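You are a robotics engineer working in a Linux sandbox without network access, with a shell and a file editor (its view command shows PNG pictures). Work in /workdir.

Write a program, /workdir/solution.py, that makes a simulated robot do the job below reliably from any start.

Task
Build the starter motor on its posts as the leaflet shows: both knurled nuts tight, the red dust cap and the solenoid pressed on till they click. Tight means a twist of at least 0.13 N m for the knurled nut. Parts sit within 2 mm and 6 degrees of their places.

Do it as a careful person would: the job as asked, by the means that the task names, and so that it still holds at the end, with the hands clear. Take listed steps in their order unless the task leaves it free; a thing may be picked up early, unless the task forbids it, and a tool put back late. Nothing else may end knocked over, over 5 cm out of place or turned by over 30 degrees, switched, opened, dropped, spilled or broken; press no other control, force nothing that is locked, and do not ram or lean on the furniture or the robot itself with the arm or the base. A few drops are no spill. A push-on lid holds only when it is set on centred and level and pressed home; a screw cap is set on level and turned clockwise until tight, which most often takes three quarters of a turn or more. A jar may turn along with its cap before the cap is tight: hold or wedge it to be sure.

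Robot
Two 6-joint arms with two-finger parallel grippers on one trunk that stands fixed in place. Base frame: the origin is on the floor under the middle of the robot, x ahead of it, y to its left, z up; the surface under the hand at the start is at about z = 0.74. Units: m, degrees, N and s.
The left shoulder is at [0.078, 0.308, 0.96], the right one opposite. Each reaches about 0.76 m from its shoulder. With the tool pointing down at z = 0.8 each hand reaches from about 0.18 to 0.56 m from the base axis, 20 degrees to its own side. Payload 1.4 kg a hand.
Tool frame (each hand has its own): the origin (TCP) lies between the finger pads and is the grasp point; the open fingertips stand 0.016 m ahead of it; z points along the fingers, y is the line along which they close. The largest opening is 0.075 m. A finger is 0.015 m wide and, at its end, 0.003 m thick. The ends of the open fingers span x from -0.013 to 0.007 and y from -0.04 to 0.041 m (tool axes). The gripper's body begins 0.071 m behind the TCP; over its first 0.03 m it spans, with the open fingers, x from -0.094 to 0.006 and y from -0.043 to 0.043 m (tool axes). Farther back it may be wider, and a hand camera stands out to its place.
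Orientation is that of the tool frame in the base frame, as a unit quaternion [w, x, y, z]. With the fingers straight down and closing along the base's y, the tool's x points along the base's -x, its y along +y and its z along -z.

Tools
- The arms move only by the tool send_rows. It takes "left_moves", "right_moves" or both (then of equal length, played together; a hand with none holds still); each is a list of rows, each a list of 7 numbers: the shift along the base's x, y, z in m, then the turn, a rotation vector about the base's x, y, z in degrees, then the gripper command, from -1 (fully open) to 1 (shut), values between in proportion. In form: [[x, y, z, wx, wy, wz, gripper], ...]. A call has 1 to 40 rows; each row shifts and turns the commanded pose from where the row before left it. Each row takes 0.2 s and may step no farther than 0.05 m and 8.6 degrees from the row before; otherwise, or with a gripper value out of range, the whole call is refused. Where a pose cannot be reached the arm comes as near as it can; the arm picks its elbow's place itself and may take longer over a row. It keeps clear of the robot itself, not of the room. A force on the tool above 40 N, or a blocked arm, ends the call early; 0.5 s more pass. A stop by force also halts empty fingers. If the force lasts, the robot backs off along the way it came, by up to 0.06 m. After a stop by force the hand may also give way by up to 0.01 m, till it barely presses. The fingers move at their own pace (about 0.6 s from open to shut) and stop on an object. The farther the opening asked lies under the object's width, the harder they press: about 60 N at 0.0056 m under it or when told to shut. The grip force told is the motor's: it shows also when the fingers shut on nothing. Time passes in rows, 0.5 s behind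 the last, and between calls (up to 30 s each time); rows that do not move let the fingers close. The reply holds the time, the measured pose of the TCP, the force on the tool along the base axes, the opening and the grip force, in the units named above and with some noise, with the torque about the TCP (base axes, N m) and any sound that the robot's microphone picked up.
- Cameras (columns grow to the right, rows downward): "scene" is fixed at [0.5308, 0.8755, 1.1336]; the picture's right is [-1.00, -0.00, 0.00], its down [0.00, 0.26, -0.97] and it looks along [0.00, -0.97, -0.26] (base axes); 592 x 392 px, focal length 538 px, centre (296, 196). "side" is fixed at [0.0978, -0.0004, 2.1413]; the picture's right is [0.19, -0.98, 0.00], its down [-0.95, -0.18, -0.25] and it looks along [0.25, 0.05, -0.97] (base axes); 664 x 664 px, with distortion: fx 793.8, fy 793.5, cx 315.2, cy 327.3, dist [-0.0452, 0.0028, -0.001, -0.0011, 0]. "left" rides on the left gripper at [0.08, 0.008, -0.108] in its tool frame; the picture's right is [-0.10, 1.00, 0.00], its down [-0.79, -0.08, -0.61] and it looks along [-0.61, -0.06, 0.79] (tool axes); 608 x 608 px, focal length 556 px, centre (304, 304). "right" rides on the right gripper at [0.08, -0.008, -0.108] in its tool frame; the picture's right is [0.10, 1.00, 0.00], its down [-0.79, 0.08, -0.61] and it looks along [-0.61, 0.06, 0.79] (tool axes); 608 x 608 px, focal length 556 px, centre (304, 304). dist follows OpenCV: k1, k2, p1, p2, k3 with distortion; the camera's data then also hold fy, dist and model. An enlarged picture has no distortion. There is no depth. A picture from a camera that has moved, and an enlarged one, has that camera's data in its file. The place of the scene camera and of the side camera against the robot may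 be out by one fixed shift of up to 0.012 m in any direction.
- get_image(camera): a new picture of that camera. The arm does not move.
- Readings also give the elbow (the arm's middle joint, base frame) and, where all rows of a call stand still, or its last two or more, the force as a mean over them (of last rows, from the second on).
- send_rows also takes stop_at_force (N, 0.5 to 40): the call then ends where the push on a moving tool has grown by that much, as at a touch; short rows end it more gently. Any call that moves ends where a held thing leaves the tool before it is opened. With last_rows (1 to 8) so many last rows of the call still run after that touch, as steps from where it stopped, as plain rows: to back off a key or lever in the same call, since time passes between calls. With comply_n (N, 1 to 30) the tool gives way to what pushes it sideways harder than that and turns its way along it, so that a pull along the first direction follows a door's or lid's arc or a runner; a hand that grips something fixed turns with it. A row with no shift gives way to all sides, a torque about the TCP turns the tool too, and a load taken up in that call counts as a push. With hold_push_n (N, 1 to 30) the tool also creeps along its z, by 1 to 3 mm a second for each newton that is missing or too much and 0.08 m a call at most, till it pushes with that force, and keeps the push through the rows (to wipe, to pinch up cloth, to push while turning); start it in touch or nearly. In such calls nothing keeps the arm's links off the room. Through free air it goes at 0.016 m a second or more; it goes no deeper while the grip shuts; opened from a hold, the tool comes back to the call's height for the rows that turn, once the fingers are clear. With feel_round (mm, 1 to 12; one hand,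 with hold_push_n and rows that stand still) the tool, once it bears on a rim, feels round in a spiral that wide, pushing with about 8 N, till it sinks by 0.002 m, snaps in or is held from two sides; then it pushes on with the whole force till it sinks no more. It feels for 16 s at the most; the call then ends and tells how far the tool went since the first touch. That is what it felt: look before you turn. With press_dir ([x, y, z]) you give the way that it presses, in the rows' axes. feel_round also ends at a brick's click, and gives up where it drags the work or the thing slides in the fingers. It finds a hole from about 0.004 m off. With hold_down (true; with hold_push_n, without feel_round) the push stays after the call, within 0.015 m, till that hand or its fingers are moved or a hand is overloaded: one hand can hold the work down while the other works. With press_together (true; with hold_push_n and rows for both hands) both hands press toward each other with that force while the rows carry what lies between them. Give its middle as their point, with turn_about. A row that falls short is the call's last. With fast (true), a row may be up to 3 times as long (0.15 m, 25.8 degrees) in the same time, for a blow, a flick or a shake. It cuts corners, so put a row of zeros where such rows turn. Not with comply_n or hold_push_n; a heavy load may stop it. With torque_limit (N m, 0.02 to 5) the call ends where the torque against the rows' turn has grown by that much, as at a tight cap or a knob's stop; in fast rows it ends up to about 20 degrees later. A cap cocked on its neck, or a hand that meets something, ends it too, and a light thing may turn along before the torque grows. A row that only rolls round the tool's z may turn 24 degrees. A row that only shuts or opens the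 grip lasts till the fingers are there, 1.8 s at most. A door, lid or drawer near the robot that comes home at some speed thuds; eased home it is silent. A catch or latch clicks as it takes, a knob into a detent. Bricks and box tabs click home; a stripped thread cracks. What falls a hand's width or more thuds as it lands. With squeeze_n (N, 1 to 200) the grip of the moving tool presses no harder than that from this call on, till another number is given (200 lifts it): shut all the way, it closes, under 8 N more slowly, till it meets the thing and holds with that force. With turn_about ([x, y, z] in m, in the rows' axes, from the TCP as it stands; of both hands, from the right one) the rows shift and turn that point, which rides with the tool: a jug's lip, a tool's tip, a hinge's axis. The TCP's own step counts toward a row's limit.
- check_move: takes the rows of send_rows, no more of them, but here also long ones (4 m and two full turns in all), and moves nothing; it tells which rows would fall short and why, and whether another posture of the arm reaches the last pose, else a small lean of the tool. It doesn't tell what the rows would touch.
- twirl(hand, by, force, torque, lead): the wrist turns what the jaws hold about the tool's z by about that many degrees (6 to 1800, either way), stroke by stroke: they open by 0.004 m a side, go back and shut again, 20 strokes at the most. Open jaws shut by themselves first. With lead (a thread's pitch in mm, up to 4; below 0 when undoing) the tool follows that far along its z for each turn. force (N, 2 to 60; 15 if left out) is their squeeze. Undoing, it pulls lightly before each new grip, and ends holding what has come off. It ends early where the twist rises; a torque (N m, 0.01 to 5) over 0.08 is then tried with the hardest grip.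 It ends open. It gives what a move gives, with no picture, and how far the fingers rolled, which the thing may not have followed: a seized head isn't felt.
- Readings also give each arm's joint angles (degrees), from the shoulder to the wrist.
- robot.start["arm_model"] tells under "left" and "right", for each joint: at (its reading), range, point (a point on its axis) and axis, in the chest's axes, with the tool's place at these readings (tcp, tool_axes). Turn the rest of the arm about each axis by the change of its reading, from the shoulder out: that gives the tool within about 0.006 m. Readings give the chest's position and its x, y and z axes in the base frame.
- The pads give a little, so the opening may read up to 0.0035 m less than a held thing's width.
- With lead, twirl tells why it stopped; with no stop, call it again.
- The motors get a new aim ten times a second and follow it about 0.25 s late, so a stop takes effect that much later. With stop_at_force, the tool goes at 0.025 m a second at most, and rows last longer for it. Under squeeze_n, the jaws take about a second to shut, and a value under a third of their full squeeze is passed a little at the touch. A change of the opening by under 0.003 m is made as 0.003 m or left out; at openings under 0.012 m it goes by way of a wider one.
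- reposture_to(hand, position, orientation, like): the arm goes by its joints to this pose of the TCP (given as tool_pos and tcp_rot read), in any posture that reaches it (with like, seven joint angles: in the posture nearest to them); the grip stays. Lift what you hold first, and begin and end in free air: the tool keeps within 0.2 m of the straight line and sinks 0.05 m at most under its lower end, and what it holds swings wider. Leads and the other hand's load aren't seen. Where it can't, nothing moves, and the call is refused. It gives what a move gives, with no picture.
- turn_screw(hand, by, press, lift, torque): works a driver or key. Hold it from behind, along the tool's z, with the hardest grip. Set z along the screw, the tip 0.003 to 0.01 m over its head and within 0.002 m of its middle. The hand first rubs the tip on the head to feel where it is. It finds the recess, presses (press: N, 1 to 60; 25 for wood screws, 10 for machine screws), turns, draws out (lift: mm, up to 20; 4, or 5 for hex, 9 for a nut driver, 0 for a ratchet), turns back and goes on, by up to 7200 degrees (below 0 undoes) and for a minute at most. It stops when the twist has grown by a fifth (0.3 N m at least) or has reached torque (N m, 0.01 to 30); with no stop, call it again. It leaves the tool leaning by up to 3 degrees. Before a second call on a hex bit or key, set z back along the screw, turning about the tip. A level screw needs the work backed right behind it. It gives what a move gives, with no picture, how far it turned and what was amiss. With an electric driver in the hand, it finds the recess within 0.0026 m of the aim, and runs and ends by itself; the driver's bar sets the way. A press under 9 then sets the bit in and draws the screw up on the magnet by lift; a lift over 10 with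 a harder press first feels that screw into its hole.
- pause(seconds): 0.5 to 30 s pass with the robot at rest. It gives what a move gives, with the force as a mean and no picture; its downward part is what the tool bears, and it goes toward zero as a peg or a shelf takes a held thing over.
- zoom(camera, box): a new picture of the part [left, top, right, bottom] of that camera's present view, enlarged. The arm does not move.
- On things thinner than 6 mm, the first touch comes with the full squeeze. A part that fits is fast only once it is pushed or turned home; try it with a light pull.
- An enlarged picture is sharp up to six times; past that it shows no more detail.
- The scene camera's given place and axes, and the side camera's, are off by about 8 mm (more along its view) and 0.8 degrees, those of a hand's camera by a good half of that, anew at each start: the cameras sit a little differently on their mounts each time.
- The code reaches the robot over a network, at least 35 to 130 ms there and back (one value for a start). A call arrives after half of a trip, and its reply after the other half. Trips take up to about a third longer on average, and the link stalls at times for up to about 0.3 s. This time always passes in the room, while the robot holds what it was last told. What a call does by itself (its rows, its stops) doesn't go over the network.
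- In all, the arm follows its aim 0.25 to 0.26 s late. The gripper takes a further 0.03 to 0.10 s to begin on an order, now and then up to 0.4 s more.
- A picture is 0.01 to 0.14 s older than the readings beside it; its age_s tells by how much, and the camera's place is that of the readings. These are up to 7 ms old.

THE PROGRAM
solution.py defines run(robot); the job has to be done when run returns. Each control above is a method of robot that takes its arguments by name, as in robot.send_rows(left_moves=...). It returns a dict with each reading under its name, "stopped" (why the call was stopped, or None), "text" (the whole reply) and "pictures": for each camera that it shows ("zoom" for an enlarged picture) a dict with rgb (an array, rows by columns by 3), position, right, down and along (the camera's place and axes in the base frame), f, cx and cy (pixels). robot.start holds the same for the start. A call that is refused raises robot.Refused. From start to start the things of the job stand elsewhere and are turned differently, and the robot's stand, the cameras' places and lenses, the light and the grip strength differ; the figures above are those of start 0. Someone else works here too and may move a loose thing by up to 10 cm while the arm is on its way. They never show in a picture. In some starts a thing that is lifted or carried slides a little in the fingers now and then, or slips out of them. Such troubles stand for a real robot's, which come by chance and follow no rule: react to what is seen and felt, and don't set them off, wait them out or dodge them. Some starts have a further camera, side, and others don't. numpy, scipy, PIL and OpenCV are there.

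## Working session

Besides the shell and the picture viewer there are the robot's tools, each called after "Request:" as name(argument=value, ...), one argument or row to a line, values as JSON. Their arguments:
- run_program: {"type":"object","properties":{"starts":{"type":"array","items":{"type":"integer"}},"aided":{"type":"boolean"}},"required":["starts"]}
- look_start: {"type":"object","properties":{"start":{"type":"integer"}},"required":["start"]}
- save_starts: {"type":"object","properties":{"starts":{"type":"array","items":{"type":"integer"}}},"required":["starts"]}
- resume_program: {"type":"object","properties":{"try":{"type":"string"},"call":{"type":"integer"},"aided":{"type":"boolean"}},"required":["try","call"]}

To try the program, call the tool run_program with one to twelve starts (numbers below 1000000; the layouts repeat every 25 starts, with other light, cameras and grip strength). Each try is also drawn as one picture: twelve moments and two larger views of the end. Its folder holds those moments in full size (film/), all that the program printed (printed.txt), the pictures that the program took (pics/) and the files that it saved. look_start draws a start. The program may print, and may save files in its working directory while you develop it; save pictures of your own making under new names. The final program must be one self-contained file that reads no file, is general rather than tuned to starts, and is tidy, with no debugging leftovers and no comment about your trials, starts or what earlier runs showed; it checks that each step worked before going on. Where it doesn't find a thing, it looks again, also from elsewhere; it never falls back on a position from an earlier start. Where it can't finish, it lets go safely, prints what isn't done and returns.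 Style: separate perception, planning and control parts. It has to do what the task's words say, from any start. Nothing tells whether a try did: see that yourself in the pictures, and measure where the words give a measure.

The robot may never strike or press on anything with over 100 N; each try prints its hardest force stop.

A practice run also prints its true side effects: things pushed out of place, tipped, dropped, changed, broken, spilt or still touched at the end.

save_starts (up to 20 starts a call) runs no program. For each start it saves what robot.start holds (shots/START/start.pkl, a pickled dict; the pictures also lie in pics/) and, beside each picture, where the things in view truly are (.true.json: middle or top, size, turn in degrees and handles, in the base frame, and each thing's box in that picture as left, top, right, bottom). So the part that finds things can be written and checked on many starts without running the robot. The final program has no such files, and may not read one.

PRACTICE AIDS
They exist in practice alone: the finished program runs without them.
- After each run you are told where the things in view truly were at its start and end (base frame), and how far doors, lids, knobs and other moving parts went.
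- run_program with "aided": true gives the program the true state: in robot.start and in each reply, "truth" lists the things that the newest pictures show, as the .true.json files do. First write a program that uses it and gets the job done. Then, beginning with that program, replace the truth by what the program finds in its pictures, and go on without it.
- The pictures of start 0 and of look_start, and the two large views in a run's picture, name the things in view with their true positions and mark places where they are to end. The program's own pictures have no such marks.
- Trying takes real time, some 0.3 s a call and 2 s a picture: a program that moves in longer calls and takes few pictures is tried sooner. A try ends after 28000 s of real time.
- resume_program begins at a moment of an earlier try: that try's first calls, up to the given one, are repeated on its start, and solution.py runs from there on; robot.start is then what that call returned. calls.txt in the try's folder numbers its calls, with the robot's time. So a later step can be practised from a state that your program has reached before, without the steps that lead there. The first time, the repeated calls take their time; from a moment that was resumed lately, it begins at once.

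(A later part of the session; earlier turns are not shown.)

```bash
cd /workdir && cat src/h_grasps.py
```

```text
from g_world import *

SPIN_STEP = 15
TYPICAL_SQUEEZE_COST = 0.3
# A planet has to stand out so far under the fingertips to catch its pin before they meet the ring's rim.
PLANET_LEAD = 4.8 * MM


def leaning_tool(azimuth, tilt):
    """Tool axes with the fingers leaning from straight down toward a heading, closing level."""
    z = heading(azimuth) * math.sin(math.radians(tilt)) - EZ * math.cos(math.radians(tilt))
    y = heading(azimuth + 90)
    return np.column_stack([cross(y, z), y, z])


def spins(turns):
    poses = np.tile(np.eye(4), (len(turns), 1, 1))
    poses[:, :3, :3] = Rotation.from_euler("z", np.reshape(turns, (-1, 1)), degrees=True).as_matrix()
    return poses


def symmetries(kind):
    """The motions that leave a part looking the same."""
    turns = spins(np.arange(0, 360, kind.period or SPIN_STEP))
    return np.concatenate([turns, end_for_end(kind) @ turns]) if kind.flips else turns


def spun_toward(kind, T, other):
    """Of the poses in which a part looks as it does at T, the one that is turned most like another."""
    poses = T @ spins(np.arange(0, 360, kind.period or 2))
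    return poses[np.einsum("nij,ij->n", poses[:, :3, :3], other[:3, :3]).argmax()]


def end_for_end(kind):
    return pose(turn(EX, 180), EZ * kind.height)


# An aim of the tool at a hold is a row of: its turn about the part's axis, its tilt, a point of its pads (mm from their
# middle, and from their tips), and the height on the part (mm) that this point is put at.
def usual_aims(kind, hold):
    span = hold.z1 - hold.z0
    heights = np.arange(hold.z0 - 4, hold.z1 + 6, 1.5) if span < 15 else np.linspace(hold.z0 + 4, hold.z1 - 4, 6)
    turns = [a for a in hold.turns or range(0, 360, SPIN_STEP) if a < (kind.period or 1)]
    aims = list(itertools.product(turns, range(-130, 141, 10), [0], [5] + [13] * (span > 11), heights))
    if kind is NUT:
        aims += itertools.product([0], (-140, -130, -120, 120, 130, 140), [0], [2.5], heights)
    if kind is PLANET:
        aims += itertools.product([0], range(-45, -9, 5), [-4.8], [0], [hold.z1 - 2.3])
    return np.array(aims, float)


def random_aims(hold, seed, count=20000):
    rng = np.random.default_rng(seed)
    turns = rng.choice(hold.turns, count) if hold.turns else rng.uniform(0, 360, count)
    return np.c_[turns, rng.uniform((-180, -4, 0.3, hold.z0 - 2), (180, 4, 9, hold.z1 + 2), (count, 4))]


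def aimed_tools(hold, aims):
    """The poses of the tool, in the part's frame, for some aims at a hold."""
    turns, tilt, aside, depth, height = aims.T
    tools = np.tile(np.eye(4), (len(aims), 1, 1))
    tools[:, :3, :3] = Rotation.from_euler("y", 180 - tilt[:, None], degrees=True).as_matrix()
    tools[:, :3, 3] = (np.r_[hold.at, 0] + np.outer(height, EZ) - tools[:, :3, 0] * aside[:, None]
                       - tools[:, :3, 2] * (16 - depth[:, None])) * MM
    return spins(turns) @ tools


def pad_contact(hold, aims):
    """Length (mm) and middle height of the line along which the pads touch a hold, allowing for a small miss."""
    _, tilt, aside, depth, height = aims.T[..., None]
    heights, lengths = np.arange(hold.z0 + 0.25, hold.z1, 0.5), []
    sin, cos = np.sin(np.radians(tilt)), np.cos(np.radians(tilt))
    for miss in (-1.5, 1.5, 0):
        x, z = aside - miss * cos - (heights - height) * sin, 16 - depth + miss * sin - (heights - height) * cos
        front, back = (np.interp(z, FINGER_SECTIONS[::-1, 0], FINGER_SECTIONS[::-1, k]) for k in (1, 2))
        touching = (np.abs(z) < 16) & (x < front) & (x > np.maximum(back, -12))
        lengths.append(0.5 * touching.sum(1))
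    return np.min(lengths, 0), touching @ heights / np.maximum(touching.sum(1), 1)


# A way to hold a part: the tool's pose in the part's frame, its cost, the width and the height at which the pads bear,
# the tool's tilt, and whether only the corners of the fingers hold.
Grip = namedtuple("Grip", "tool cost width contact tilt shallow")


def least_contact(kind, hold):
    return min(1.2 if kind is PLANET else 3.5 if kind.grams > 12 else 2.5, hold.z1 - hold.z0 - 0.8)


def grips_at(kind, hold, aims, least):
    """The grips for those of some aims at a hold that give a least length (mm) of contact."""
    length, height = pad_contact(hold, aims)
    tools, width = aimed_tools(hold, aims), hold.width * MM
    part = Obstacles([(kind.shape, np.eye(4))])

    def clear(rows, *misses):
        for miss in misses:
            if rows.any():
                rows[rows] = part.clearance(raised(tools[rows], EZ * miss * MM), width + 2 * MM, width + 4 * MM, enough=MM) > 0.3 * MM
        return rows

    good = clear(length >= least, 0)
    forgiving = clear(good.copy(), -1.2, 1.2)
    _, tilt, _, depth, _ = aims.T
    cost = (1 + kind.grams / 140) * (2 / np.maximum(length, 1) - 0.08) + 0.15 * (depth < 10) + 0.5 * ~forgiving
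    cost += 0.4 * bool(hold.at[1] and not hold.turns)
    return [Grip(tools[k], cost[k], width, height[k] * MM, tilt[k], depth[k] == 0) for k in np.flatnonzero(good)]


class Grips:
    """Some grips on a kind of part, as arrays. Each makes a group with those that differ only by the part's symmetry."""

    def __init__(self, kind, grips, taken=False):
        motions, self.taken = symmetries(kind), taken
        self.listed, self.groups, self.group = grips, len(grips), np.repeat(np.arange(len(grips)), len(motions))
        tools, self.cost, self.width, self.contact, self.tilt, self.shallow = (np.array(column)[self.group] for column in zip(*grips))
        self.tools = np.tile(motions, (len(grips), 1, 1)) @ tools


@functools.lru_cache(2)
def grips_of(kind):
    return Grips(kind, [grip for hold in kind.holds for grip in grips_at(kind, hold, usual_aims(kind, hold), least_contact(kind, hold))])


class Load(Thing):
    """A part in a hand: its pose in the tool frame, and the grip that it was taken with."""

    def __init__(self, kind, T, grip):
        super().__init__(kind, T)
        self.grip, self.width = grip, grip.width

    def grips(self):
        """The grip as it is now."""
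        return Grips(self.kind, [self.grip._replace(tool=inv(self.T), cost=0.0)], taken=True)


def raised(tools, by):
    tools = np.array(tools)
    tools[..., :3, 3] += by
    return tools


def raised_along(tool, shifts):
    return raised(np.tile(tool, (len(shifts), 1, 1)), shifts)


def comes_from_above(tools):
    return (np.abs(tools[:, 2, 1]) < 0.55) & (tools[:, 2, 2] < 0.2)


def reach_cost(hand, tools):
    """How awkward tool poses are for an arm; infinite where it can't take them."""
    q, margin = solve_joints(hand, tools)
    cost = 2.0 / np.maximum(margin, 1) + 0.3 * (np.abs(q[:, 4] - 90) / 60) ** 2 + 0.1 * (q[:, 5] / 100) ** 2
    cost += (np.maximum(55 - q[:, 2], 0) / 16) ** 2
    room = trunk_gap(hand, tools)
    return np.where((margin > 4.5) & (room > 3 * MM), cost + 0.5 * (room < 18 * MM), np.inf)


# How the hand comes to a part or leaves it: the grip used, how far above the pose the part is let go, the opening,
# the straight way of the open hand into free air, and that of the hand with the part once it has lifted it free.
Access = namedtuple("Access", "cost index lift opening way carry")


def headroom(others, shape, T):
    """How far a part has to rise from a pose to come free of any holder that it is in, and of all else close round it."""
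    points = others.points.reshape(-1, 3)
    level = points * [1, 1, 0] + EZ * apply(T, shape.middle)[2]
    around = shape.hull_distance(apply(inv(T), level)) < 3 * MM
    return max(points[around, 2].max(initial=0) - apply(T, shape.skin)[:, 2].min() + 5 * MM, 10 * MM)


class Setting:
    """A part, and all that is in the way of a hand that moves it."""

    def __init__(self, world, thing):
        self.world, self.thing, self.others = world, thing, world.obstacles(without=thing)


class Site:
    """A pose of a part, and what each grip costs there. The costs are guesses until they have been checked.

    At a tight site, as on the motor, the hand keeps only a little distance from other things."""

    def __init__(self, setting, T, step=None, grips=None, tight=False):
        self.setting, self.world, self.thing, self.others = setting, setting.world, setting.thing, setting.others
        self.T, self.up, self.step, self.grips = T, T[2, :3], step, grips or grips_of(self.thing.kind)
        self.headroom = (step.gates[0].height - step.seat[2] + 12) * MM if step else headroom(self.others, self.thing.kind.shape, T)
        self.lifts = np.unique(np.linspace(0, step.slide if step else 0, 8).round()) * MM
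        if self.thing.kind is PLANET and step:
            self.lifts = self.lifts[-1:]
        self.tight = tight or self.world.on_motor(apply(T, self.thing.kind.shape.middle))
        self.least, self.margins = (0.7 * MM, (2.0, 4.0)) if self.tight else (2.5 * MM, (5.0, 9.0))
        self.checked, self.costs = {}, {hand: self.guess(hand) for hand in HANDS}

    def tools(self, rows):
        return self.T @ self.grips.tools[rows]

    def guess(self, hand):
        tools, kind = self.T @ self.grips.tools, self.thing.kind
        cost = np.full(len(tools), np.inf)
        least, most = self.step.tilts if self.step else ANY_TILT
        rows = np.flatnonzero(comes_from_above(tools) & (self.grips.tilt >= least) & (self.grips.tilt <= most))
        if self.step and kind is PLANET:
            rows = rows[self.grips.shallow[rows]]
            rows = rows[transformed(self.grips.tools[rows], gripper_points(self.grips.width[rows]))[..., 2].min(1) > PLANET_LEAD]
        cost[rows] = reach_cost(hand, tools[rows]) * (1 + self.grips.shallow[rows])
        if self.step and kind is PLANET:
            cost += 0.06 * np.maximum(-15 - self.grips.tilt, 0)
        if not self.step and not self.grips.taken:
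            rows = np.flatnonzero(np.isfinite(cost) & self.grips.shallow)
            cost[rows[~self.can_touch_down(tools[rows])]] = np.inf
        rows = np.flatnonzero(np.isfinite(cost))
        cost[rows] += 0.5 * reach_cost(hand, raised(tools[rows], EZ * self.headroom))
        above_ground = ground_clearance(self.world, tools[rows], self.grips.width[rows] + 10 * MM)
        cost[rows] += np.where(above_ground > 1.4 * MM, 2 * MM / np.maximum(above_ground, MM) - 0.05, np.inf)
        for side, failed in self.world.failed_tools:
            alike = (np.einsum("nij,ij->n", tools[:, :3, :3], failed[:3, :3]) > 2.8) & (np.linalg.norm(tools[:, :3, 3] - failed[:3, 3], axis=1) < 0.025)
            cost += 0.7 * alike * (side == hand)
        lever = np.abs(self.grips.contact - kind.height / 2) * math.hypot(*self.T[:2, 2])
        return cost + 1.5 * np.abs(tools[:, 2, 1]) + lever * kind.grams * 0.12 + TYPICAL_SQUEEZE_COST

    def can_touch_down(self, tools):
        """Whether the fingertips can be set on the ground round a part that lies flat, with nothing else touching."""
        world, middle = self.world, apply(self.T, self.thing.kind.shape.middle)
        level = world.ground(middle)
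        if abs(self.T[2, 2]) < 0.99 or middle[2] - level > 8 * MM or not len(tools):
            return np.zeros(len(tools), bool)
        points = transformed(tools, gripper_points(np.full(len(tools), 30 * MM)))
        sink = points[..., 2].min(1) - level
        heights = points[..., 2] - sink[:, None]
        free = (heights > world.ground(points, 7 * MM) - 0.1 * MM) & ((heights > level + MM) | (world.ground(points, -3 * MM) >= level))
        return free.all(1) & (self.others.clearance(raised(tools, -np.outer(sink, EZ)), 16 * MM, 30 * MM, enough=3 * MM) > 2 * MM)

    def best_of_groups(self, hand):
        return self.costs[hand].reshape(self.grips.groups, -1).min(1)

    def check(self, hand, group):
        """The best access with a grip of a group, or None where checking it has made it dearer."""
        rows = np.flatnonzero((self.grips.group == group) & np.isfinite(self.costs[hand]))
        rows = rows[np.argsort(self.costs[hand][rows])]
        if (hand, rows[0]) in self.checked:
            return self.checked[hand, rows[0]]
        cramped = self.others.wrist_clearance(hand, self.tools(rows)) < 2 * MM
        if cramped.any():
            self.costs[hand][rows[cramped]] = np.inf
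            return None
        rows = np.array([k for k in rows[:8] if (hand, k) not in self.checked])
        widths = self.grips.width[rows]
        least, margins = self.least, self.margins
        best = {}
        for lift, margin in itertools.product(self.lifts[::-1], margins):
            live = np.array([(lift, margin) == (self.lifts[-1], margins[0]) or k in best for k in rows])
            openings = np.minimum(widths[live] + 2 * margin * MM, FULL_OPENING)
            room = self.others.clearance(raised(self.tools(rows[live]), EZ * lift), widths[live], openings, enough=8 * MM)
            for k, opening, space in zip(rows[live], openings, room):
                cost = least / max(space, 1e-4) * 1.5 + 1.2 * lift / max(self.lifts[-1], 15 * MM) + 0.1 * (margin == margins[0])
                if space > least and (k not in best or cost < best[k][0]):
                    best[k] = cost, lift, opening
        for k in rows:
            ways = self.ways_out(hand, k, *best[k][1:]) if k in best else None
            self.costs[hand][k] += np.inf if ways is None else best[k][0] - TYPICAL_SQUEEZE_COST
            self.checked[hand, k] = None if ways is None else Access(self.costs[hand][k], k, *best[k][1:], *ways)
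        return None

    def ways_out(self, hand, index, lift, opening):
        """The ways into free air of the open hand and of the hand with the part, or None."""
        tool, width, shape = self.tools(index), self.grips.width[index], self.thing.kind.shape
        way = way_out(hand, raised(tool, EZ * lift), opening, [self.others, Obstacles([(shape, self.T)])])
        rising = raised_along(tool, np.outer(np.linspace(lift, self.headroom, 6)[1:], EZ))
        if way is None or self.others.clearance(rising, width, width, enough=2 * MM).min() < 0.8 * MM:
            return None
        carry = way_out(hand, rising[-1], width, [self.others], (shape, inv(self.grips.tools[index])))
        return None if carry is None else (way, carry)


def way_out(hand, tool, opening, obstacles, load=None):
    """The shortest straight way that takes a hand into free air: up, back along its fingers, or aslant."""
    closing, back = tool[:3, 1], -tool[:3, 2]
    lengths = np.array([4, 10, 18, 28, 40, 55, 70, 85, 100, 120, 140, 160]) * MM
    aside = unit(cross(closing, EZ))
    for direction in [unit(EZ - closing[2] * closing), back, unit(back + EZ)] + [unit(EZ + k * aside) for k in (1, -1)]:
        tools = raised_along(tool, np.outer(lengths, direction))
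        room = np.min([obstacles[0].wrist_clearance(hand, tools)] + [some.clearance(tools, opening, opening, load) for some in obstacles], 0)
        good = np.minimum.accumulate(room) > (2.5 if load else 0.7) * MM
        good &= np.minimum.accumulate(solve_joints(hand, tools)[1]) > 3
        good &= (np.minimum.accumulate(room[::-1])[::-1] > 11 * MM) & (lengths > 25 * MM)
        if good.any():
            return direction * lengths[good.argmax()]
    return None


def spare_grips(site):
    """Grips for a loose part that is hard to get at: those of very many, drawn at random, that fit where it lies."""
    kind, fitting = site.thing.kind, []
    for hold, seed in itertools.product(kind.holds, range(8)):
        aims, least = random_aims(hold, seed), least_contact(kind, hold) * (0.6 if site.tight and kind.grams < 12 else 1)
        tools, opening = site.T @ aimed_tools(hold, aims), (hold.width + 2 * site.margins[0]) * MM
        rows = np.flatnonzero(comes_from_above(tools))
        rows = rows[np.isfinite(np.minimum(*(reach_cost(hand, tools[rows]) for hand in HANDS)))][:3000]
        rows = rows[pad_contact(hold, aims[rows])[0] >= least][:1500]
        rows = rows[ground_clearance(site.world, tools[rows], opening) > 1.4 * MM]
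        if len(rows):
            rows = rows[site.others.clearance(tools[rows], hold.width * MM, opening, enough=3 * MM) > site.least]
            fitting += grips_at(kind, hold, aims[rows[:25]], least) if len(rows) else []
    return fitting and Grips(kind, fitting)


class InHand:
    """The start of a route for a part that a hand holds already."""

    def __init__(self, world, hand, load):
        self.setting, self.hand, self.grips, self.up = Setting(world, load), hand, load.grips(), -load.T[2, :3]

    def best_of_groups(self, hand):
        return np.array([0.0 if hand == self.hand else np.inf])

    def check(self, hand, group):
        return True


Transfer = namedtuple("Transfer", "cost hand source target take give")


def transfer_costs(source, target):
    style = source.grips.cost.reshape(source.grips.groups, -1)[:, 0]
    return np.array([style + source.best_of_groups(hand) + target.best_of_groups(hand) for hand in HANDS])


def best_transfer(source, target, at_most=np.inf):
    """The cheapest way to carry a part from one site to another in one grip."""
    while True:
        costs = transfer_costs(source, target)
        side, group = np.unravel_index(costs.argmin(), costs.shape)
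        if not costs[side, group] < at_most:
            return None
        give = target.check(HANDS[side], group)
        take = give and source.check(HANDS[side], group)
        if take:
            return Transfer(costs[side, group], HANDS[side], source, target, take, give)
```

```bash
cd /workdir && cat src/i_routes.py && cat src/n_handling.py
```

```text
from h_grasps import *

REGRIP_COST = 2.5
PATH_MARGIN, ARM_MARGIN = 22 * MM, 22 * MM
STROKE_STEP, NUT_OPENING, NUT_GRIP_LOW, NUT_HEADROOM = 5, 30 * MM, 164 * MM, 35 * MM


def resting_pose(kind, spot, tilt, azimuth, up=-EX):
    """A part on a spot of the ground, its axis tilted toward a heading, with one of its own sides turned up."""
    R = turn(EZ, azimuth) @ turn(EY, tilt) @ turn(EZ, 180 - yaw_of(up))
    T = pose(R, spot - R @ kind.shape.middle)
    return shifted(T, EZ * (spot[2] - apply(T, kind.shape.skin)[:, 2].min()))


def come_to_rest(world, kind, T):
    """The pose that a part takes when it is let go on the board."""
    middle, axis = apply(T, kind.shape.middle), T[:3, 2]
    tilt = min((0, kind.lying_tilt, 180), key=lambda tilt: abs(tilt - angle_between(axis, EZ)))
    T = turned_about(T, aligning(axis, turn(EZ, yaw_of(axis)) @ turn(EY, tilt)[:, 2]), middle)
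    return shifted(T, EZ * (world.board_top - apply(T, kind.shape.skin)[:, 2].min()))


def staging_spots(world, thing, shunned):
    """Spots on the board, clear of all and of some more bodies: one near each shoulder and one between them."""
    cells = np.stack(np.meshgrid(np.arange(-0.15, 0.15, 0.015), np.arange(-0.27, 0.28, 0.015)), -1).reshape(-1, 2)
    spots = np.c_[world.board + cells @ world.bench[:2, :2].T, np.full(len(cells), world.board_top)]
    size = thing.kind.shape.radius
    spots = spots[world.on_board(spots, -size - 8 * MM)]
    room = np.full(len(spots), 0.09)
    for shape, T in world.bodies(without=thing) + list(shunned):
        centres = apply(T, shape.patches()[0][:, 0])
        room = np.minimum(room, np.linalg.norm(spots[:, None, :2] - centres[:, :2], axis=2).min(1) - size - 6 * MM)
    spots, room = spots[room > 10 * MM], room[room > 10 * MM]
    reaches = [np.linalg.norm(spots[:, :2] - SHOULDER[:2] * [1, SIDE[hand]], axis=1) for hand in HANDS]
    wants = [np.abs(reaches[0] - 0.3), np.abs(reaches[1] - 0.3), np.maximum(*reaches)]
    return [spots[k] for k in {int(np.argmin(want - 1.5 * room)) for want in wants if len(spots)}]


def staging_poses(here, lying, shunned=()):
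    """Poses to set a part down in, each with the pose in which it comes to rest. A squat part may be let go aslant."""
    kind, poses = here.setting.thing.kind, []
    for spot in staging_spots(here.setting.world, here.setting.thing, shunned):
        if kind.stands:
            poses += [[resting_pose(kind, spot, 0, a)] * 2 for a in range(0, kind.period or 1, 30)]
        if kind.lying_tilt and lying:
            poses += [[resting_pose(kind, spot, kind.lying_tilt, a, here.up)] * 2 for a in range(0, 360, 45)]
        if isinstance(here, Site) and here.T[2, 2] < -0.6 and not kind.flips:
            poses += [[resting_pose(kind, spot, 180, 0)] * 2]
        if kind in (PLANET, NUT, CAP) and lying:
            poses += [[resting_pose(kind, spot, tilt, a) for tilt in (30, 0)] for a in range(0, 360, 45)]
    return poses


# A carry in one grip, from a source to a target. It leads on from the site where the part then rests.
Leg = namedtuple("Leg", "source target end")


def best_route(legs, starts, goals):
    """The first transfer of the cheapest chain of legs from one of some sites to one of some others, and its cost."""
    costs, settled = {leg: transfer_costs(leg.source, leg.target).min() for leg in legs}, {}
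    while True:
        routes, live = {start: (0.0, []) for start in starts}, [leg for leg in legs if np.isfinite(costs[leg])]
        for leg in live * 4:
            so_far, route = routes.get(leg.source, (np.inf, None))
            if so_far + REGRIP_COST + costs[leg] < routes.get(leg.end, (np.inf,))[0]:
                routes[leg.end] = so_far + REGRIP_COST + costs[leg], route + [leg]
        cost, route = min((routes[goal] for goal in goals if goal in routes), key=lambda found: found[0], default=(np.inf, None))
        if route is None or all(leg in settled for leg in route):
            return route and settled[route[0]], cost
        leg = next(leg for leg in route if leg not in settled)
        settled[leg] = best_transfer(leg.source, leg.target)
        costs[leg] = settled[leg].cost if settled[leg] else np.inf
        for other in live:
            if other not in settled and {other.source, other.target} & {leg.source, leg.target}:
                costs[other] = transfer_costs(other.source, other.target).min()


def legs_from(source, targets):
    """Legs from a source to some pairs of a site and the site that it leads on from, with the source's own grips."""
    return [Leg(source, site if site.grips is source.grips else Site(site.setting, site.T, site.step, source.grips), end)
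            for site, end in targets if site is not source]


def next_transfer(here, step, direct=True):
    """The next move of a part toward its seat, straight there or to a spot where it can be gripped better, and the
    cost of the whole route."""
    setting, held = here.setting, isinstance(here, InHand)
    world, thing = setting.world, setting.thing
    there = Site(setting, world.leaning(step, world.seat(step)), step)
    legs = legs_from(here, [(there, there)] * direct)
    transfer, cost = best_route(legs, [here], [there])
    if cost < (5 if held else 3) * REGRIP_COST:
        return transfer, cost
    stages = []
    for T, rest in staging_poses(here, held or here.T[2, 2] < 0.6 or not thing.kind.stands):
        site = Site(setting, T)
        stages.append((site, next((end for _, end in stages if np.allclose(end.T, rest)), site)))
    legs += legs_from(here, stages)
    for end in dict.fromkeys(end for _, end in stages):
        legs += legs_from(end, [(there, there)] + stages * bool(end.T[2, 2] < 0.9))
    transfer, cost = best_route(legs, [here], [there])
    grips = not held and (transfer is None or transfer.take.cost > 2.5) and spare_grips(here)
    if grips:
        anyhow = Site(setting, thing.T, grips=grips, tight=here.tight)
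        transfer, cost = best_route(legs + legs_from(anyhow, [(there, there)] + stages), [here, anyhow], [there])
    return transfer, cost


def way_down(here, shunned=()):
    """The cheapest way to set a part down anywhere on the board, upright if that can be."""
    for lying, drop in ((False, 0), (True, 0), *[(True, drop) for drop in (7, 15) if isinstance(here, InHand)]):
        poses = [T for T, rest in staging_poses(here, lying, shunned) if T is rest]
        sites = [Site(here.setting, shifted(T, EZ * drop * MM), grips=here.grips) for T in poses]
        transfer = best_route([Leg(here, site, site) for site in sites], [here], sites)[0]
        if transfer:
            return transfer
    return None


def clearing_move(world, thing, step):
    """The move that takes a neighbour out of the way of a part that can't be got at as things lie."""
    def distance(rival):
        return np.linalg.norm((rival.middle - thing.middle)[:2]) + 0.1 * (not rival.kind.stands)

    rest = copy.copy(world)
    for rival in sorted((rival for rival in world.loose if rival is not thing and distance(rival) < 0.3), key=distance):
        rest.loose = [some for some in rest.loose if some is not rival]
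        transfer = next_transfer(Site(Setting(rest, thing), thing.T), step)[0]
        if transfer:
            tool = transfer.source.tools(transfer.take.index)
            move = way_down(Site(Setting(world, rival), rival.T), gripper_bodies(tool, FULL_OPENING) + [(CAMERA_BODY, tool)])
            if move:
                return move
            rest.loose.append(rival)
    return None


def joint_steps(hand, a, b, reach, degrees):
    """Joint angles from a (left out) to b, in steps that move the tool by no more than reach and degrees."""
    count = 1
    while True:
        joints = np.linspace(a, b, count + 1)
        tools = [arm_chain(hand, q)[0] for q in joints]
        worst = max(max(d / reach, angle / degrees) for d, angle in map(gap, tools, tools[1:]))
        if worst <= 1:
            return joints[1:], tools[1:]
        count = max(count + 1, int(count * worst))


class Traveller:
    """An arm as the path planner sees it: its opening, what it holds, and the balls that cover the other arm."""

    def __init__(self, world, hand, width, load, other):
        self.world, self.hand, self.width, self.load, self.other = world, hand, width, load, other
        self.obstacles = world.obstacles()

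    def room(self, tools):
        room = np.minimum(self.obstacles.clearance(tools, self.width, self.width, self.load, PATH_MARGIN),
                          ground_clearance(self.world, tools, self.width))
        room = np.min([room, trunk_gap(self.hand, tools) + 10 * MM, self.obstacles.wrist_clearance(self.hand, tools)], 0)
        if self.load:
            points = transformed(tools @ self.load[1], self.load[0].skin[::15])
            room = np.minimum(room, (points[..., 2] - self.world.ground(points, 10 * MM)).min(1))
        return room

    def arm_gap(self, q):
        balls = arm_balls(self.hand, q)
        if self.load:
            middle = apply(arm_chain(self.hand, q)[0] @ self.load[1], self.load[0].middle)
            balls = np.vstack([balls[0], middle]), np.r_[balls[1], self.load[0].radius]
        return ball_gap(balls, self.other)

    def margin_of(self, corners):
        """The share of the wanted distance that a path keeps; less is wanted toward ends that are tight themselves."""
        steps = [joint_steps(self.hand, a, b, 0.018, 6) for a, b in zip(corners, corners[1:])]
        joints = np.vstack([corners[:1]] + [joints for joints, _ in steps])
        tools = np.array([arm_chain(self.hand, corners[0])[0]] + [tool for _, tools in steps for tool in tools])
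        way = np.r_[0, np.cumsum(np.linalg.norm(np.diff(tools[:, :3, 3], axis=0), axis=1))]

        def kept(values, margin):
            eased = np.minimum(values[0] + 0.15 * way, values[-1] + 0.15 * (way[-1] - way)) - 3 * MM
            return np.where(values < eased, values / margin, 1).min()

        share = kept(self.room(tools), PATH_MARGIN)
        return min(share, kept(np.array([self.arm_gap(q) for q in joints]), ARM_MARGIN)) if share > 0.3 else share

    def lifted(self, q, by):
        """The joints with the hand higher up: straight up where the arm reaches, else swung up from the shoulder."""
        above, margin = solve_joints(self.hand, raised(arm_chain(self.hand, q)[0], EZ * by))
        return above[0] if margin[0] > 4 else np.maximum(q - np.eye(6)[1] * by / (7 * MM), JOINT_LOW + 4)

    def path(self, start, goal):
        """Corners of a clear path in the joints, without the start, and the pace for it; None if none is found."""
        heights = (0, 0.04, 0.08, 0.13, 0.19, 0.26)
        options = []
        for up, down, swing in itertools.product(heights, heights, (0, 15, 35)):
            corners = [start] + [self.lifted(start, up)] * (up > 0) + [self.lifted(goal, down)] * (down > 0) + [goal]
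            if swing:
                k = 1 + (up > 0)
                middle = (corners[k - 1] + corners[k]) / 2 + np.array([0, -1, 0.4, 0, 0, 0]) * swing
                corners.insert(k, np.clip(middle, JOINT_LOW + 4, JOINT_HIGH - 4))
            options.append(np.array(corners))
        options.sort(key=lambda corners: np.abs(np.diff(corners, axis=0) * [1, 1.3, 1, 0.7, 0.7, 0.7]).max(1).sum())
        best, most = None, 0.35
        for corners in options:
            share = self.margin_of(corners)
            if share > 0.99:
                return corners[1:], 1.0
            if share > most + 0.05:
                best, most = (corners[1:], 0.5), share
        return best


def stroke_options(obstacles, axis, hand, tilt):
    """Tool poses all round a nut's axis, counterclockwise and twice over, and their costs for a hand."""
    R = leaning_tool(0, tilt)
    tool = pose(R, -R @ [-1.5, 0, 12] * MM)
    tool = raised(tool, EZ * (NUT_GRIP_LOW - apply(tool, gripper_points(np.array([18 * MM]))[0])[:, 2].min()))
    tools = raised(spins(np.arange(0, 720, STROKE_STEP)) @ tool, axis)
    costs = reach_cost(hand, tools)
    usable = (costs < 2.5) & (obstacles.wrist_clearance(hand, tools) > 5 * MM)
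    usable[usable] = obstacles.clearance(tools[usable], 18 * MM, NUT_OPENING, enough=3 * MM) > 1.5 * MM
    usable[1:] &= np.abs(np.diff(solve_joints(hand, tools)[0], axis=0)).max(1) < 4 * STROKE_STEP
    return tools, np.where(usable, costs, np.inf)


def best_stroke(world, axis, nut):
    """The hand and the clockwise tool poses of the best stroke round a nut's axis, and the pose to come in at."""
    options, obstacles = [], world.obstacles(without=nut)
    for hand, tilt in itertools.product(HANDS, (0, 10, 20, 30, 40)):
        tools, costs = stroke_options(obstacles, axis, hand, tilt)
        headroom = np.minimum(solve_joints(hand, raised(tools, EZ * NUT_HEADROOM))[1], 15)
        for first in np.flatnonzero(np.isfinite(costs[:len(costs) // 2])):
            count = np.r_[np.isfinite(costs[first:first + 220 // STROKE_STEP + 1]), False].argmin()
            rows = np.arange(first, first + count)[::-1]
            if count * STROKE_STEP > 40 and headroom[rows].max() > 5:
                options.append((count * STROKE_STEP - 1.2 * tilt - 30 * costs[rows].mean(), hand, tools[rows], headroom[rows].argmax()))
    return max(options, key=lambda option: option[0])[1:] if options else None


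def looking_tools(mount, distances):
    """Tool poses that put the origin in the free part of the hand camera's picture, and the lines of sight."""
    sight = mount[:3, :3] @ unit([0, -0.22, 1])
    tools, lines = [], []
    for elevation, azimuth in itertools.product((20, 30, 40, 50, 60, 70, 80), range(-180, 180, 15)):
        line = heading(azimuth) * math.cos(math.radians(elevation)) - EZ * math.sin(math.radians(elevation))
        R = frame_from(line, -heading(azimuth)) @ frame_from(sight, EX).T
        for roll, distance in itertools.product(range(-100, 101, 20), distances):
            rolled = turn(line, roll) @ R
            tools.append(pose(rolled, -line * distance - rolled @ mount[:3, 3]))
            lines.append(line * distance)
    return np.array(tools), np.array(lines)


def best_viewpoint(traveller, choices, points, occluders, preference, start):
    """Joints from which a hand's camera sees some points well. preference gives a cost to each line of sight."""
    tools, lines = choices
    target = points.mean(0)
    tools = raised(tools, target)
    joints = solve_joints(traveller.hand, tools)[0]
    costs = reach_cost(traveller.hand, tools) + preference(lines) + np.abs(joints - start).max(1) / 250
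    best, best_cost = None, np.inf
    order = np.argsort(costs)[:np.isfinite(costs).sum()]
    for batch in np.array_split(order, len(order) // 40 + 1):
        if not len(batch) or costs[batch[0]] > best_cost:
            break
        for k in batch[traveller.room(tools[batch]) >= PATH_MARGIN]:
            if costs[k] < best_cost and traveller.arm_gap(joints[k]) > ARM_MARGIN + 10 * MM:
                cost = costs[k] + 3 * hidden(target - lines[k], points, occluders).mean()
                if cost < best_cost:
                    best, best_cost = joints[k], cost
    return best
from mm_scout import *


class Skill:
    """Something that one hand does in the course of a transfer."""

    def __init__(self, job, hand):
        self.rig, self.sight, self.mover, self.world = job.rig, job.sight, job.mover, job.world
        self.hand, self.arm = hand, job.rig.arms[hand]

    @property
    def tool(self):
        return self.rig.tool(self.hand)

    def let_go(self, opening):
        """Opens the fingers. Where something keeps them from it, they hold on to what they have."""
        load = self.arm.load
        self.rig.let_go(self.hand, opening)
        if load and self.arm.width < load.width + MM:
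            self.rig.shut(self.hand, load.kind.squeeze)
            self.arm.hold(load)
            raise BadGrip(f"the fingers have no room to open from the {load.kind.name}")

    def withdraw(self, way):
        self.arm.exit = [self.tool[:3, 3] + way]
        self.rig.go_straight(self.hand, raised(self.tool, way), 0.012)
        self.arm.exit = []


class Picking(Skill):
    """Takes up a loose part."""

    def __init__(self, job, transfer):
        super().__init__(job, transfer.hand)
        self.site, self.take, self.thing = transfer.source, transfer.take, transfer.source.thing
        self.grip, self.planned = self.site.grips.tools[self.take.index], self.site.tools(self.take.index)

    @property
    def goal(self):
        return self.thing.T @ self.grip

    def locate(self):
        """Measures the part from where the hand's camera is. Tells whether it was seen."""
        thing, kind = self.thing, self.thing.kind
        view = self.sight.picture(self.hand, thing.middle, kind.shape.radius + 15 * MM)
        occluders = self.world.bodies(without=thing)
        fit = self.sight.measure_thing(thing, view, 10)
        turned = refined(kind, fit.T, [view], occluders, stiffness((2, 2, 0.7), (2, 2, 10)))
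        if gap(turned.T, fit.T)[1] > 10 and support(kind, turned, [view], occluders) > 1.08 * support(kind, fit, [view], occluders):
            fit = turned
        note("locate", [view], [(kind.shape, fit.seen_at)], fit=fit, moved=motion_between(thing.T, fit.T, thing.middle), paint=round(painted(kind, fit, [view], occluders), 2))
        seen = fit.score > 0.62 or (fit.score > 0.35 and credit_for(kind, fit, [view], occluders) > 0.27)
        if seen:
            thing.T, self.arm.fix = spun_toward(kind, fit.T, thing.T), fit.T @ inv(fit.seen_at[0])
        return seen

    def gone(self):
        self.world.doubt(self.thing)
        return Lost(self.thing.kind, self.thing.middle, "is not where it was")

    def inspect(self):
        thing, skin = self.thing, self.thing.kind.shape.skin

        def preference(lines):
            length = np.linalg.norm(lines, axis=1)
            return 4 * length + np.abs(lines[:, 2] / length + 0.75)

        if not self.mover.look_from(self.hand, apply(thing.T, skin[::len(skin) // 20 + 1]), (0.18, 0.23, 0.3), preference,
                                    self.world.bodies(without=thing)):
            raise Stuck(f"the {thing.kind.name} can't be seen")
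        if not self.locate():
            raise self.gone()

    def approach(self):
        """Brings the open hand to the start of its way in, measuring the part from as near as it can."""
        hand, take = self.hand, self.take
        nearer = [raised(self.goal, unit(take.way) * d) for d in np.arange(min(np.linalg.norm(take.way), 0.05), 0.012, -0.005)]
        shares = [self.sight.would_show(hand, tool, take.opening, self.thing) for tool in nearer]
        self.mover.make_room(hand, [self.goal, raised(self.goal, take.way)])
        doubted = self.world.is_doubted(self.thing)
        if max(shares) < 0.5 or doubted:
            self.inspect()
        self.mover.go_to(hand, raised(self.goal, take.way), take.opening)
        self.arm.exit = [self.tool[:3, 3]]
        if max(shares) >= 0.5:
            lookout = next(tool for tool, share in zip(nearer, shares) if share > max(shares) - 0.1)
            if gap(lookout, self.tool)[0] > 8 * MM:
                self.rig.go_straight(hand, lookout, 0.02, rest=1, free=True)
            if not self.locate() and not doubted:
                raise self.gone()
        distance, angle = gap(self.goal, self.planned)
        if distance > 9 * MM or angle > 12:
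            raise Stuck(f"the {self.thing.kind.name} lies otherwise than was planned for")

    def feel_ground(self):
        """Sets the open fingertips lightly on the ground round the part, to learn how high the hand truly is."""
        rig, hand, arm = self.rig, self.hand, self.arm
        spot = self.thing.middle - EZ * self.thing.kind.height / 2

        def over_ground(tool):
            return apply(tool, gripper_points(np.array([arm.width]))[0])[:, 2].min() - spot[2]

        sink = jacobian(hand, rig.joints(hand), spot)[2, 1]
        rig.go_straight(hand, raised(self.goal, -EZ * (over_ground(self.goal) + 3 * MM)), 0.006, rest=1)
        for _ in range(4):
            before = over_ground(self.tool)
            rig.step_joints(hand, SHOULDER_JOINT * 3 * MM / -sink, rest=1)
            error = over_ground(self.tool)
            note("touch", before=before / MM, error=error / MM, strain=arm.strain)
            if before - error < 0.7 * MM and arm.strain[1] > 0.25:
                break
        line = spot - apply(self.tool, self.rig.calibration.mount(hand)[:3, 3])
        arm.fix = shifted(arm.fix, line / -line[2] * np.clip(error + 0.2 * MM, -3.5 * MM, 3.5 * MM))
        rig.go_straight(hand, self.goal, 0.006, rest=2, free=True)

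    def run(self):
        rig, hand, arm, thing, take, grips = self.rig, self.hand, self.arm, self.thing, self.take, self.site.grips
        self.approach()
        rig.go_straight(hand, raised(self.goal, unit(take.way) * 4 * MM), 0.015, rest=2, free=True)
        if grips.shallow[take.index]:
            self.feel_ground()
        tolerances = (1.0, 1.0, 0.4, 3, 3, 4) if grips.shallow[take.index] else (1.3, 1.3, 1.0, 2, 2, 3)
        rig.settle(hand, self.goal, EZ * 13 * MM, tolerances, 7)
        note("at grip", miss=motion_between(self.tool, self.goal, self.goal[:3, 3]))
        rig.shut(hand, thing.kind.squeeze)
        note("shut", width=arm.width, miss=motion_between(self.tool, self.goal, self.goal[:3, 3]))
        width = grips.width[take.index]
        if abs(arm.width - width + 1.2 * MM) > 3.5 * MM or arm.width < 0.4 * width:
            self.let_go(take.opening)
            self.withdraw(take.way)
            raise Stuck(f"the grip has missed the {thing.kind.name}")
        held = inv(self.tool) @ thing.T
        arm.hold(Load(thing.kind, shifted(held, EY * (inv(self.grip) - held)[1, 3]), grips.listed[grips.group[take.index]]))
        self.world.loose.remove(thing)
        lifted = raised(self.tool, EZ * self.site.headroom)
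        arm.exit = [lifted[:3, 3], lifted[:3, 3] + take.carry]
        rig.go_straight(hand, lifted, 0.008)
        rig.go_straight(hand, raised(lifted, take.carry), 0.015)
        arm.exit = []


class Placing(Skill):
    """Puts down what a hand holds."""

    def __init__(self, job, transfer):
        super().__init__(job, transfer.hand)
        self.site, self.give, self.load = transfer.target, transfer.give, self.arm.load
        self.planned = self.site.tools(self.give.index)
        if self.load.kind.flips and (self.planned @ self.load.T)[:3, 2] @ self.site.T[:3, 2] < 0:
            self.load.T = self.load.T @ end_for_end(self.load.kind)

    def tool_for(self, T):
        """The tool pose that has the part at a pose, turned about its axis as near as it can be to the plan."""
        return spun_toward(self.load.kind, T, self.planned @ self.load.T) @ inv(self.load.T)


class SettingDown(Placing):
    """Sets a part down on the board, to be gripped anew."""

    def run(self):
        rig, hand, arm, give = self.rig, self.hand, self.arm, self.give
        goal = self.tool_for(self.site.T)
        above = raised(goal, EZ * self.site.headroom)
        self.mover.make_room(hand, [goal, raised(above, give.carry)])
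        self.mover.go_to(hand, raised(above, give.carry))
        arm.exit = [above[:3, 3], self.tool[:3, 3]]
        rig.go_straight(hand, above, 0.012, rest=2, free=True)
        rig.settle(hand, above, self.load.middle, (4, 4, 3, 1.5, 1.5, 5), 2)
        rig.go_straight(hand, raised(goal, -EZ * 2 * MM), 0.004, rest=1)
        sink = jacobian(hand, rig.joints(hand), apply(goal, self.load.middle))[2, 1]
        for _ in range(5):
            before = self.tool[2, 3]
            rig.step_joints(hand, SHOULDER_JOINT * 3 * MM / -sink, rest=1)
            note("set", over=(self.tool[2, 3] - goal[2, 3]) / MM, strain=arm.strain)
            if before - self.tool[2, 3] < MM and arm.strain[1] > 0.25:
                break
        rest = come_to_rest(self.world, self.load.kind, self.tool @ self.load.T)
        self.let_go(give.opening)
        self.world.loose.append(Thing(self.load.kind, rest))
        self.withdraw(give.way)
```

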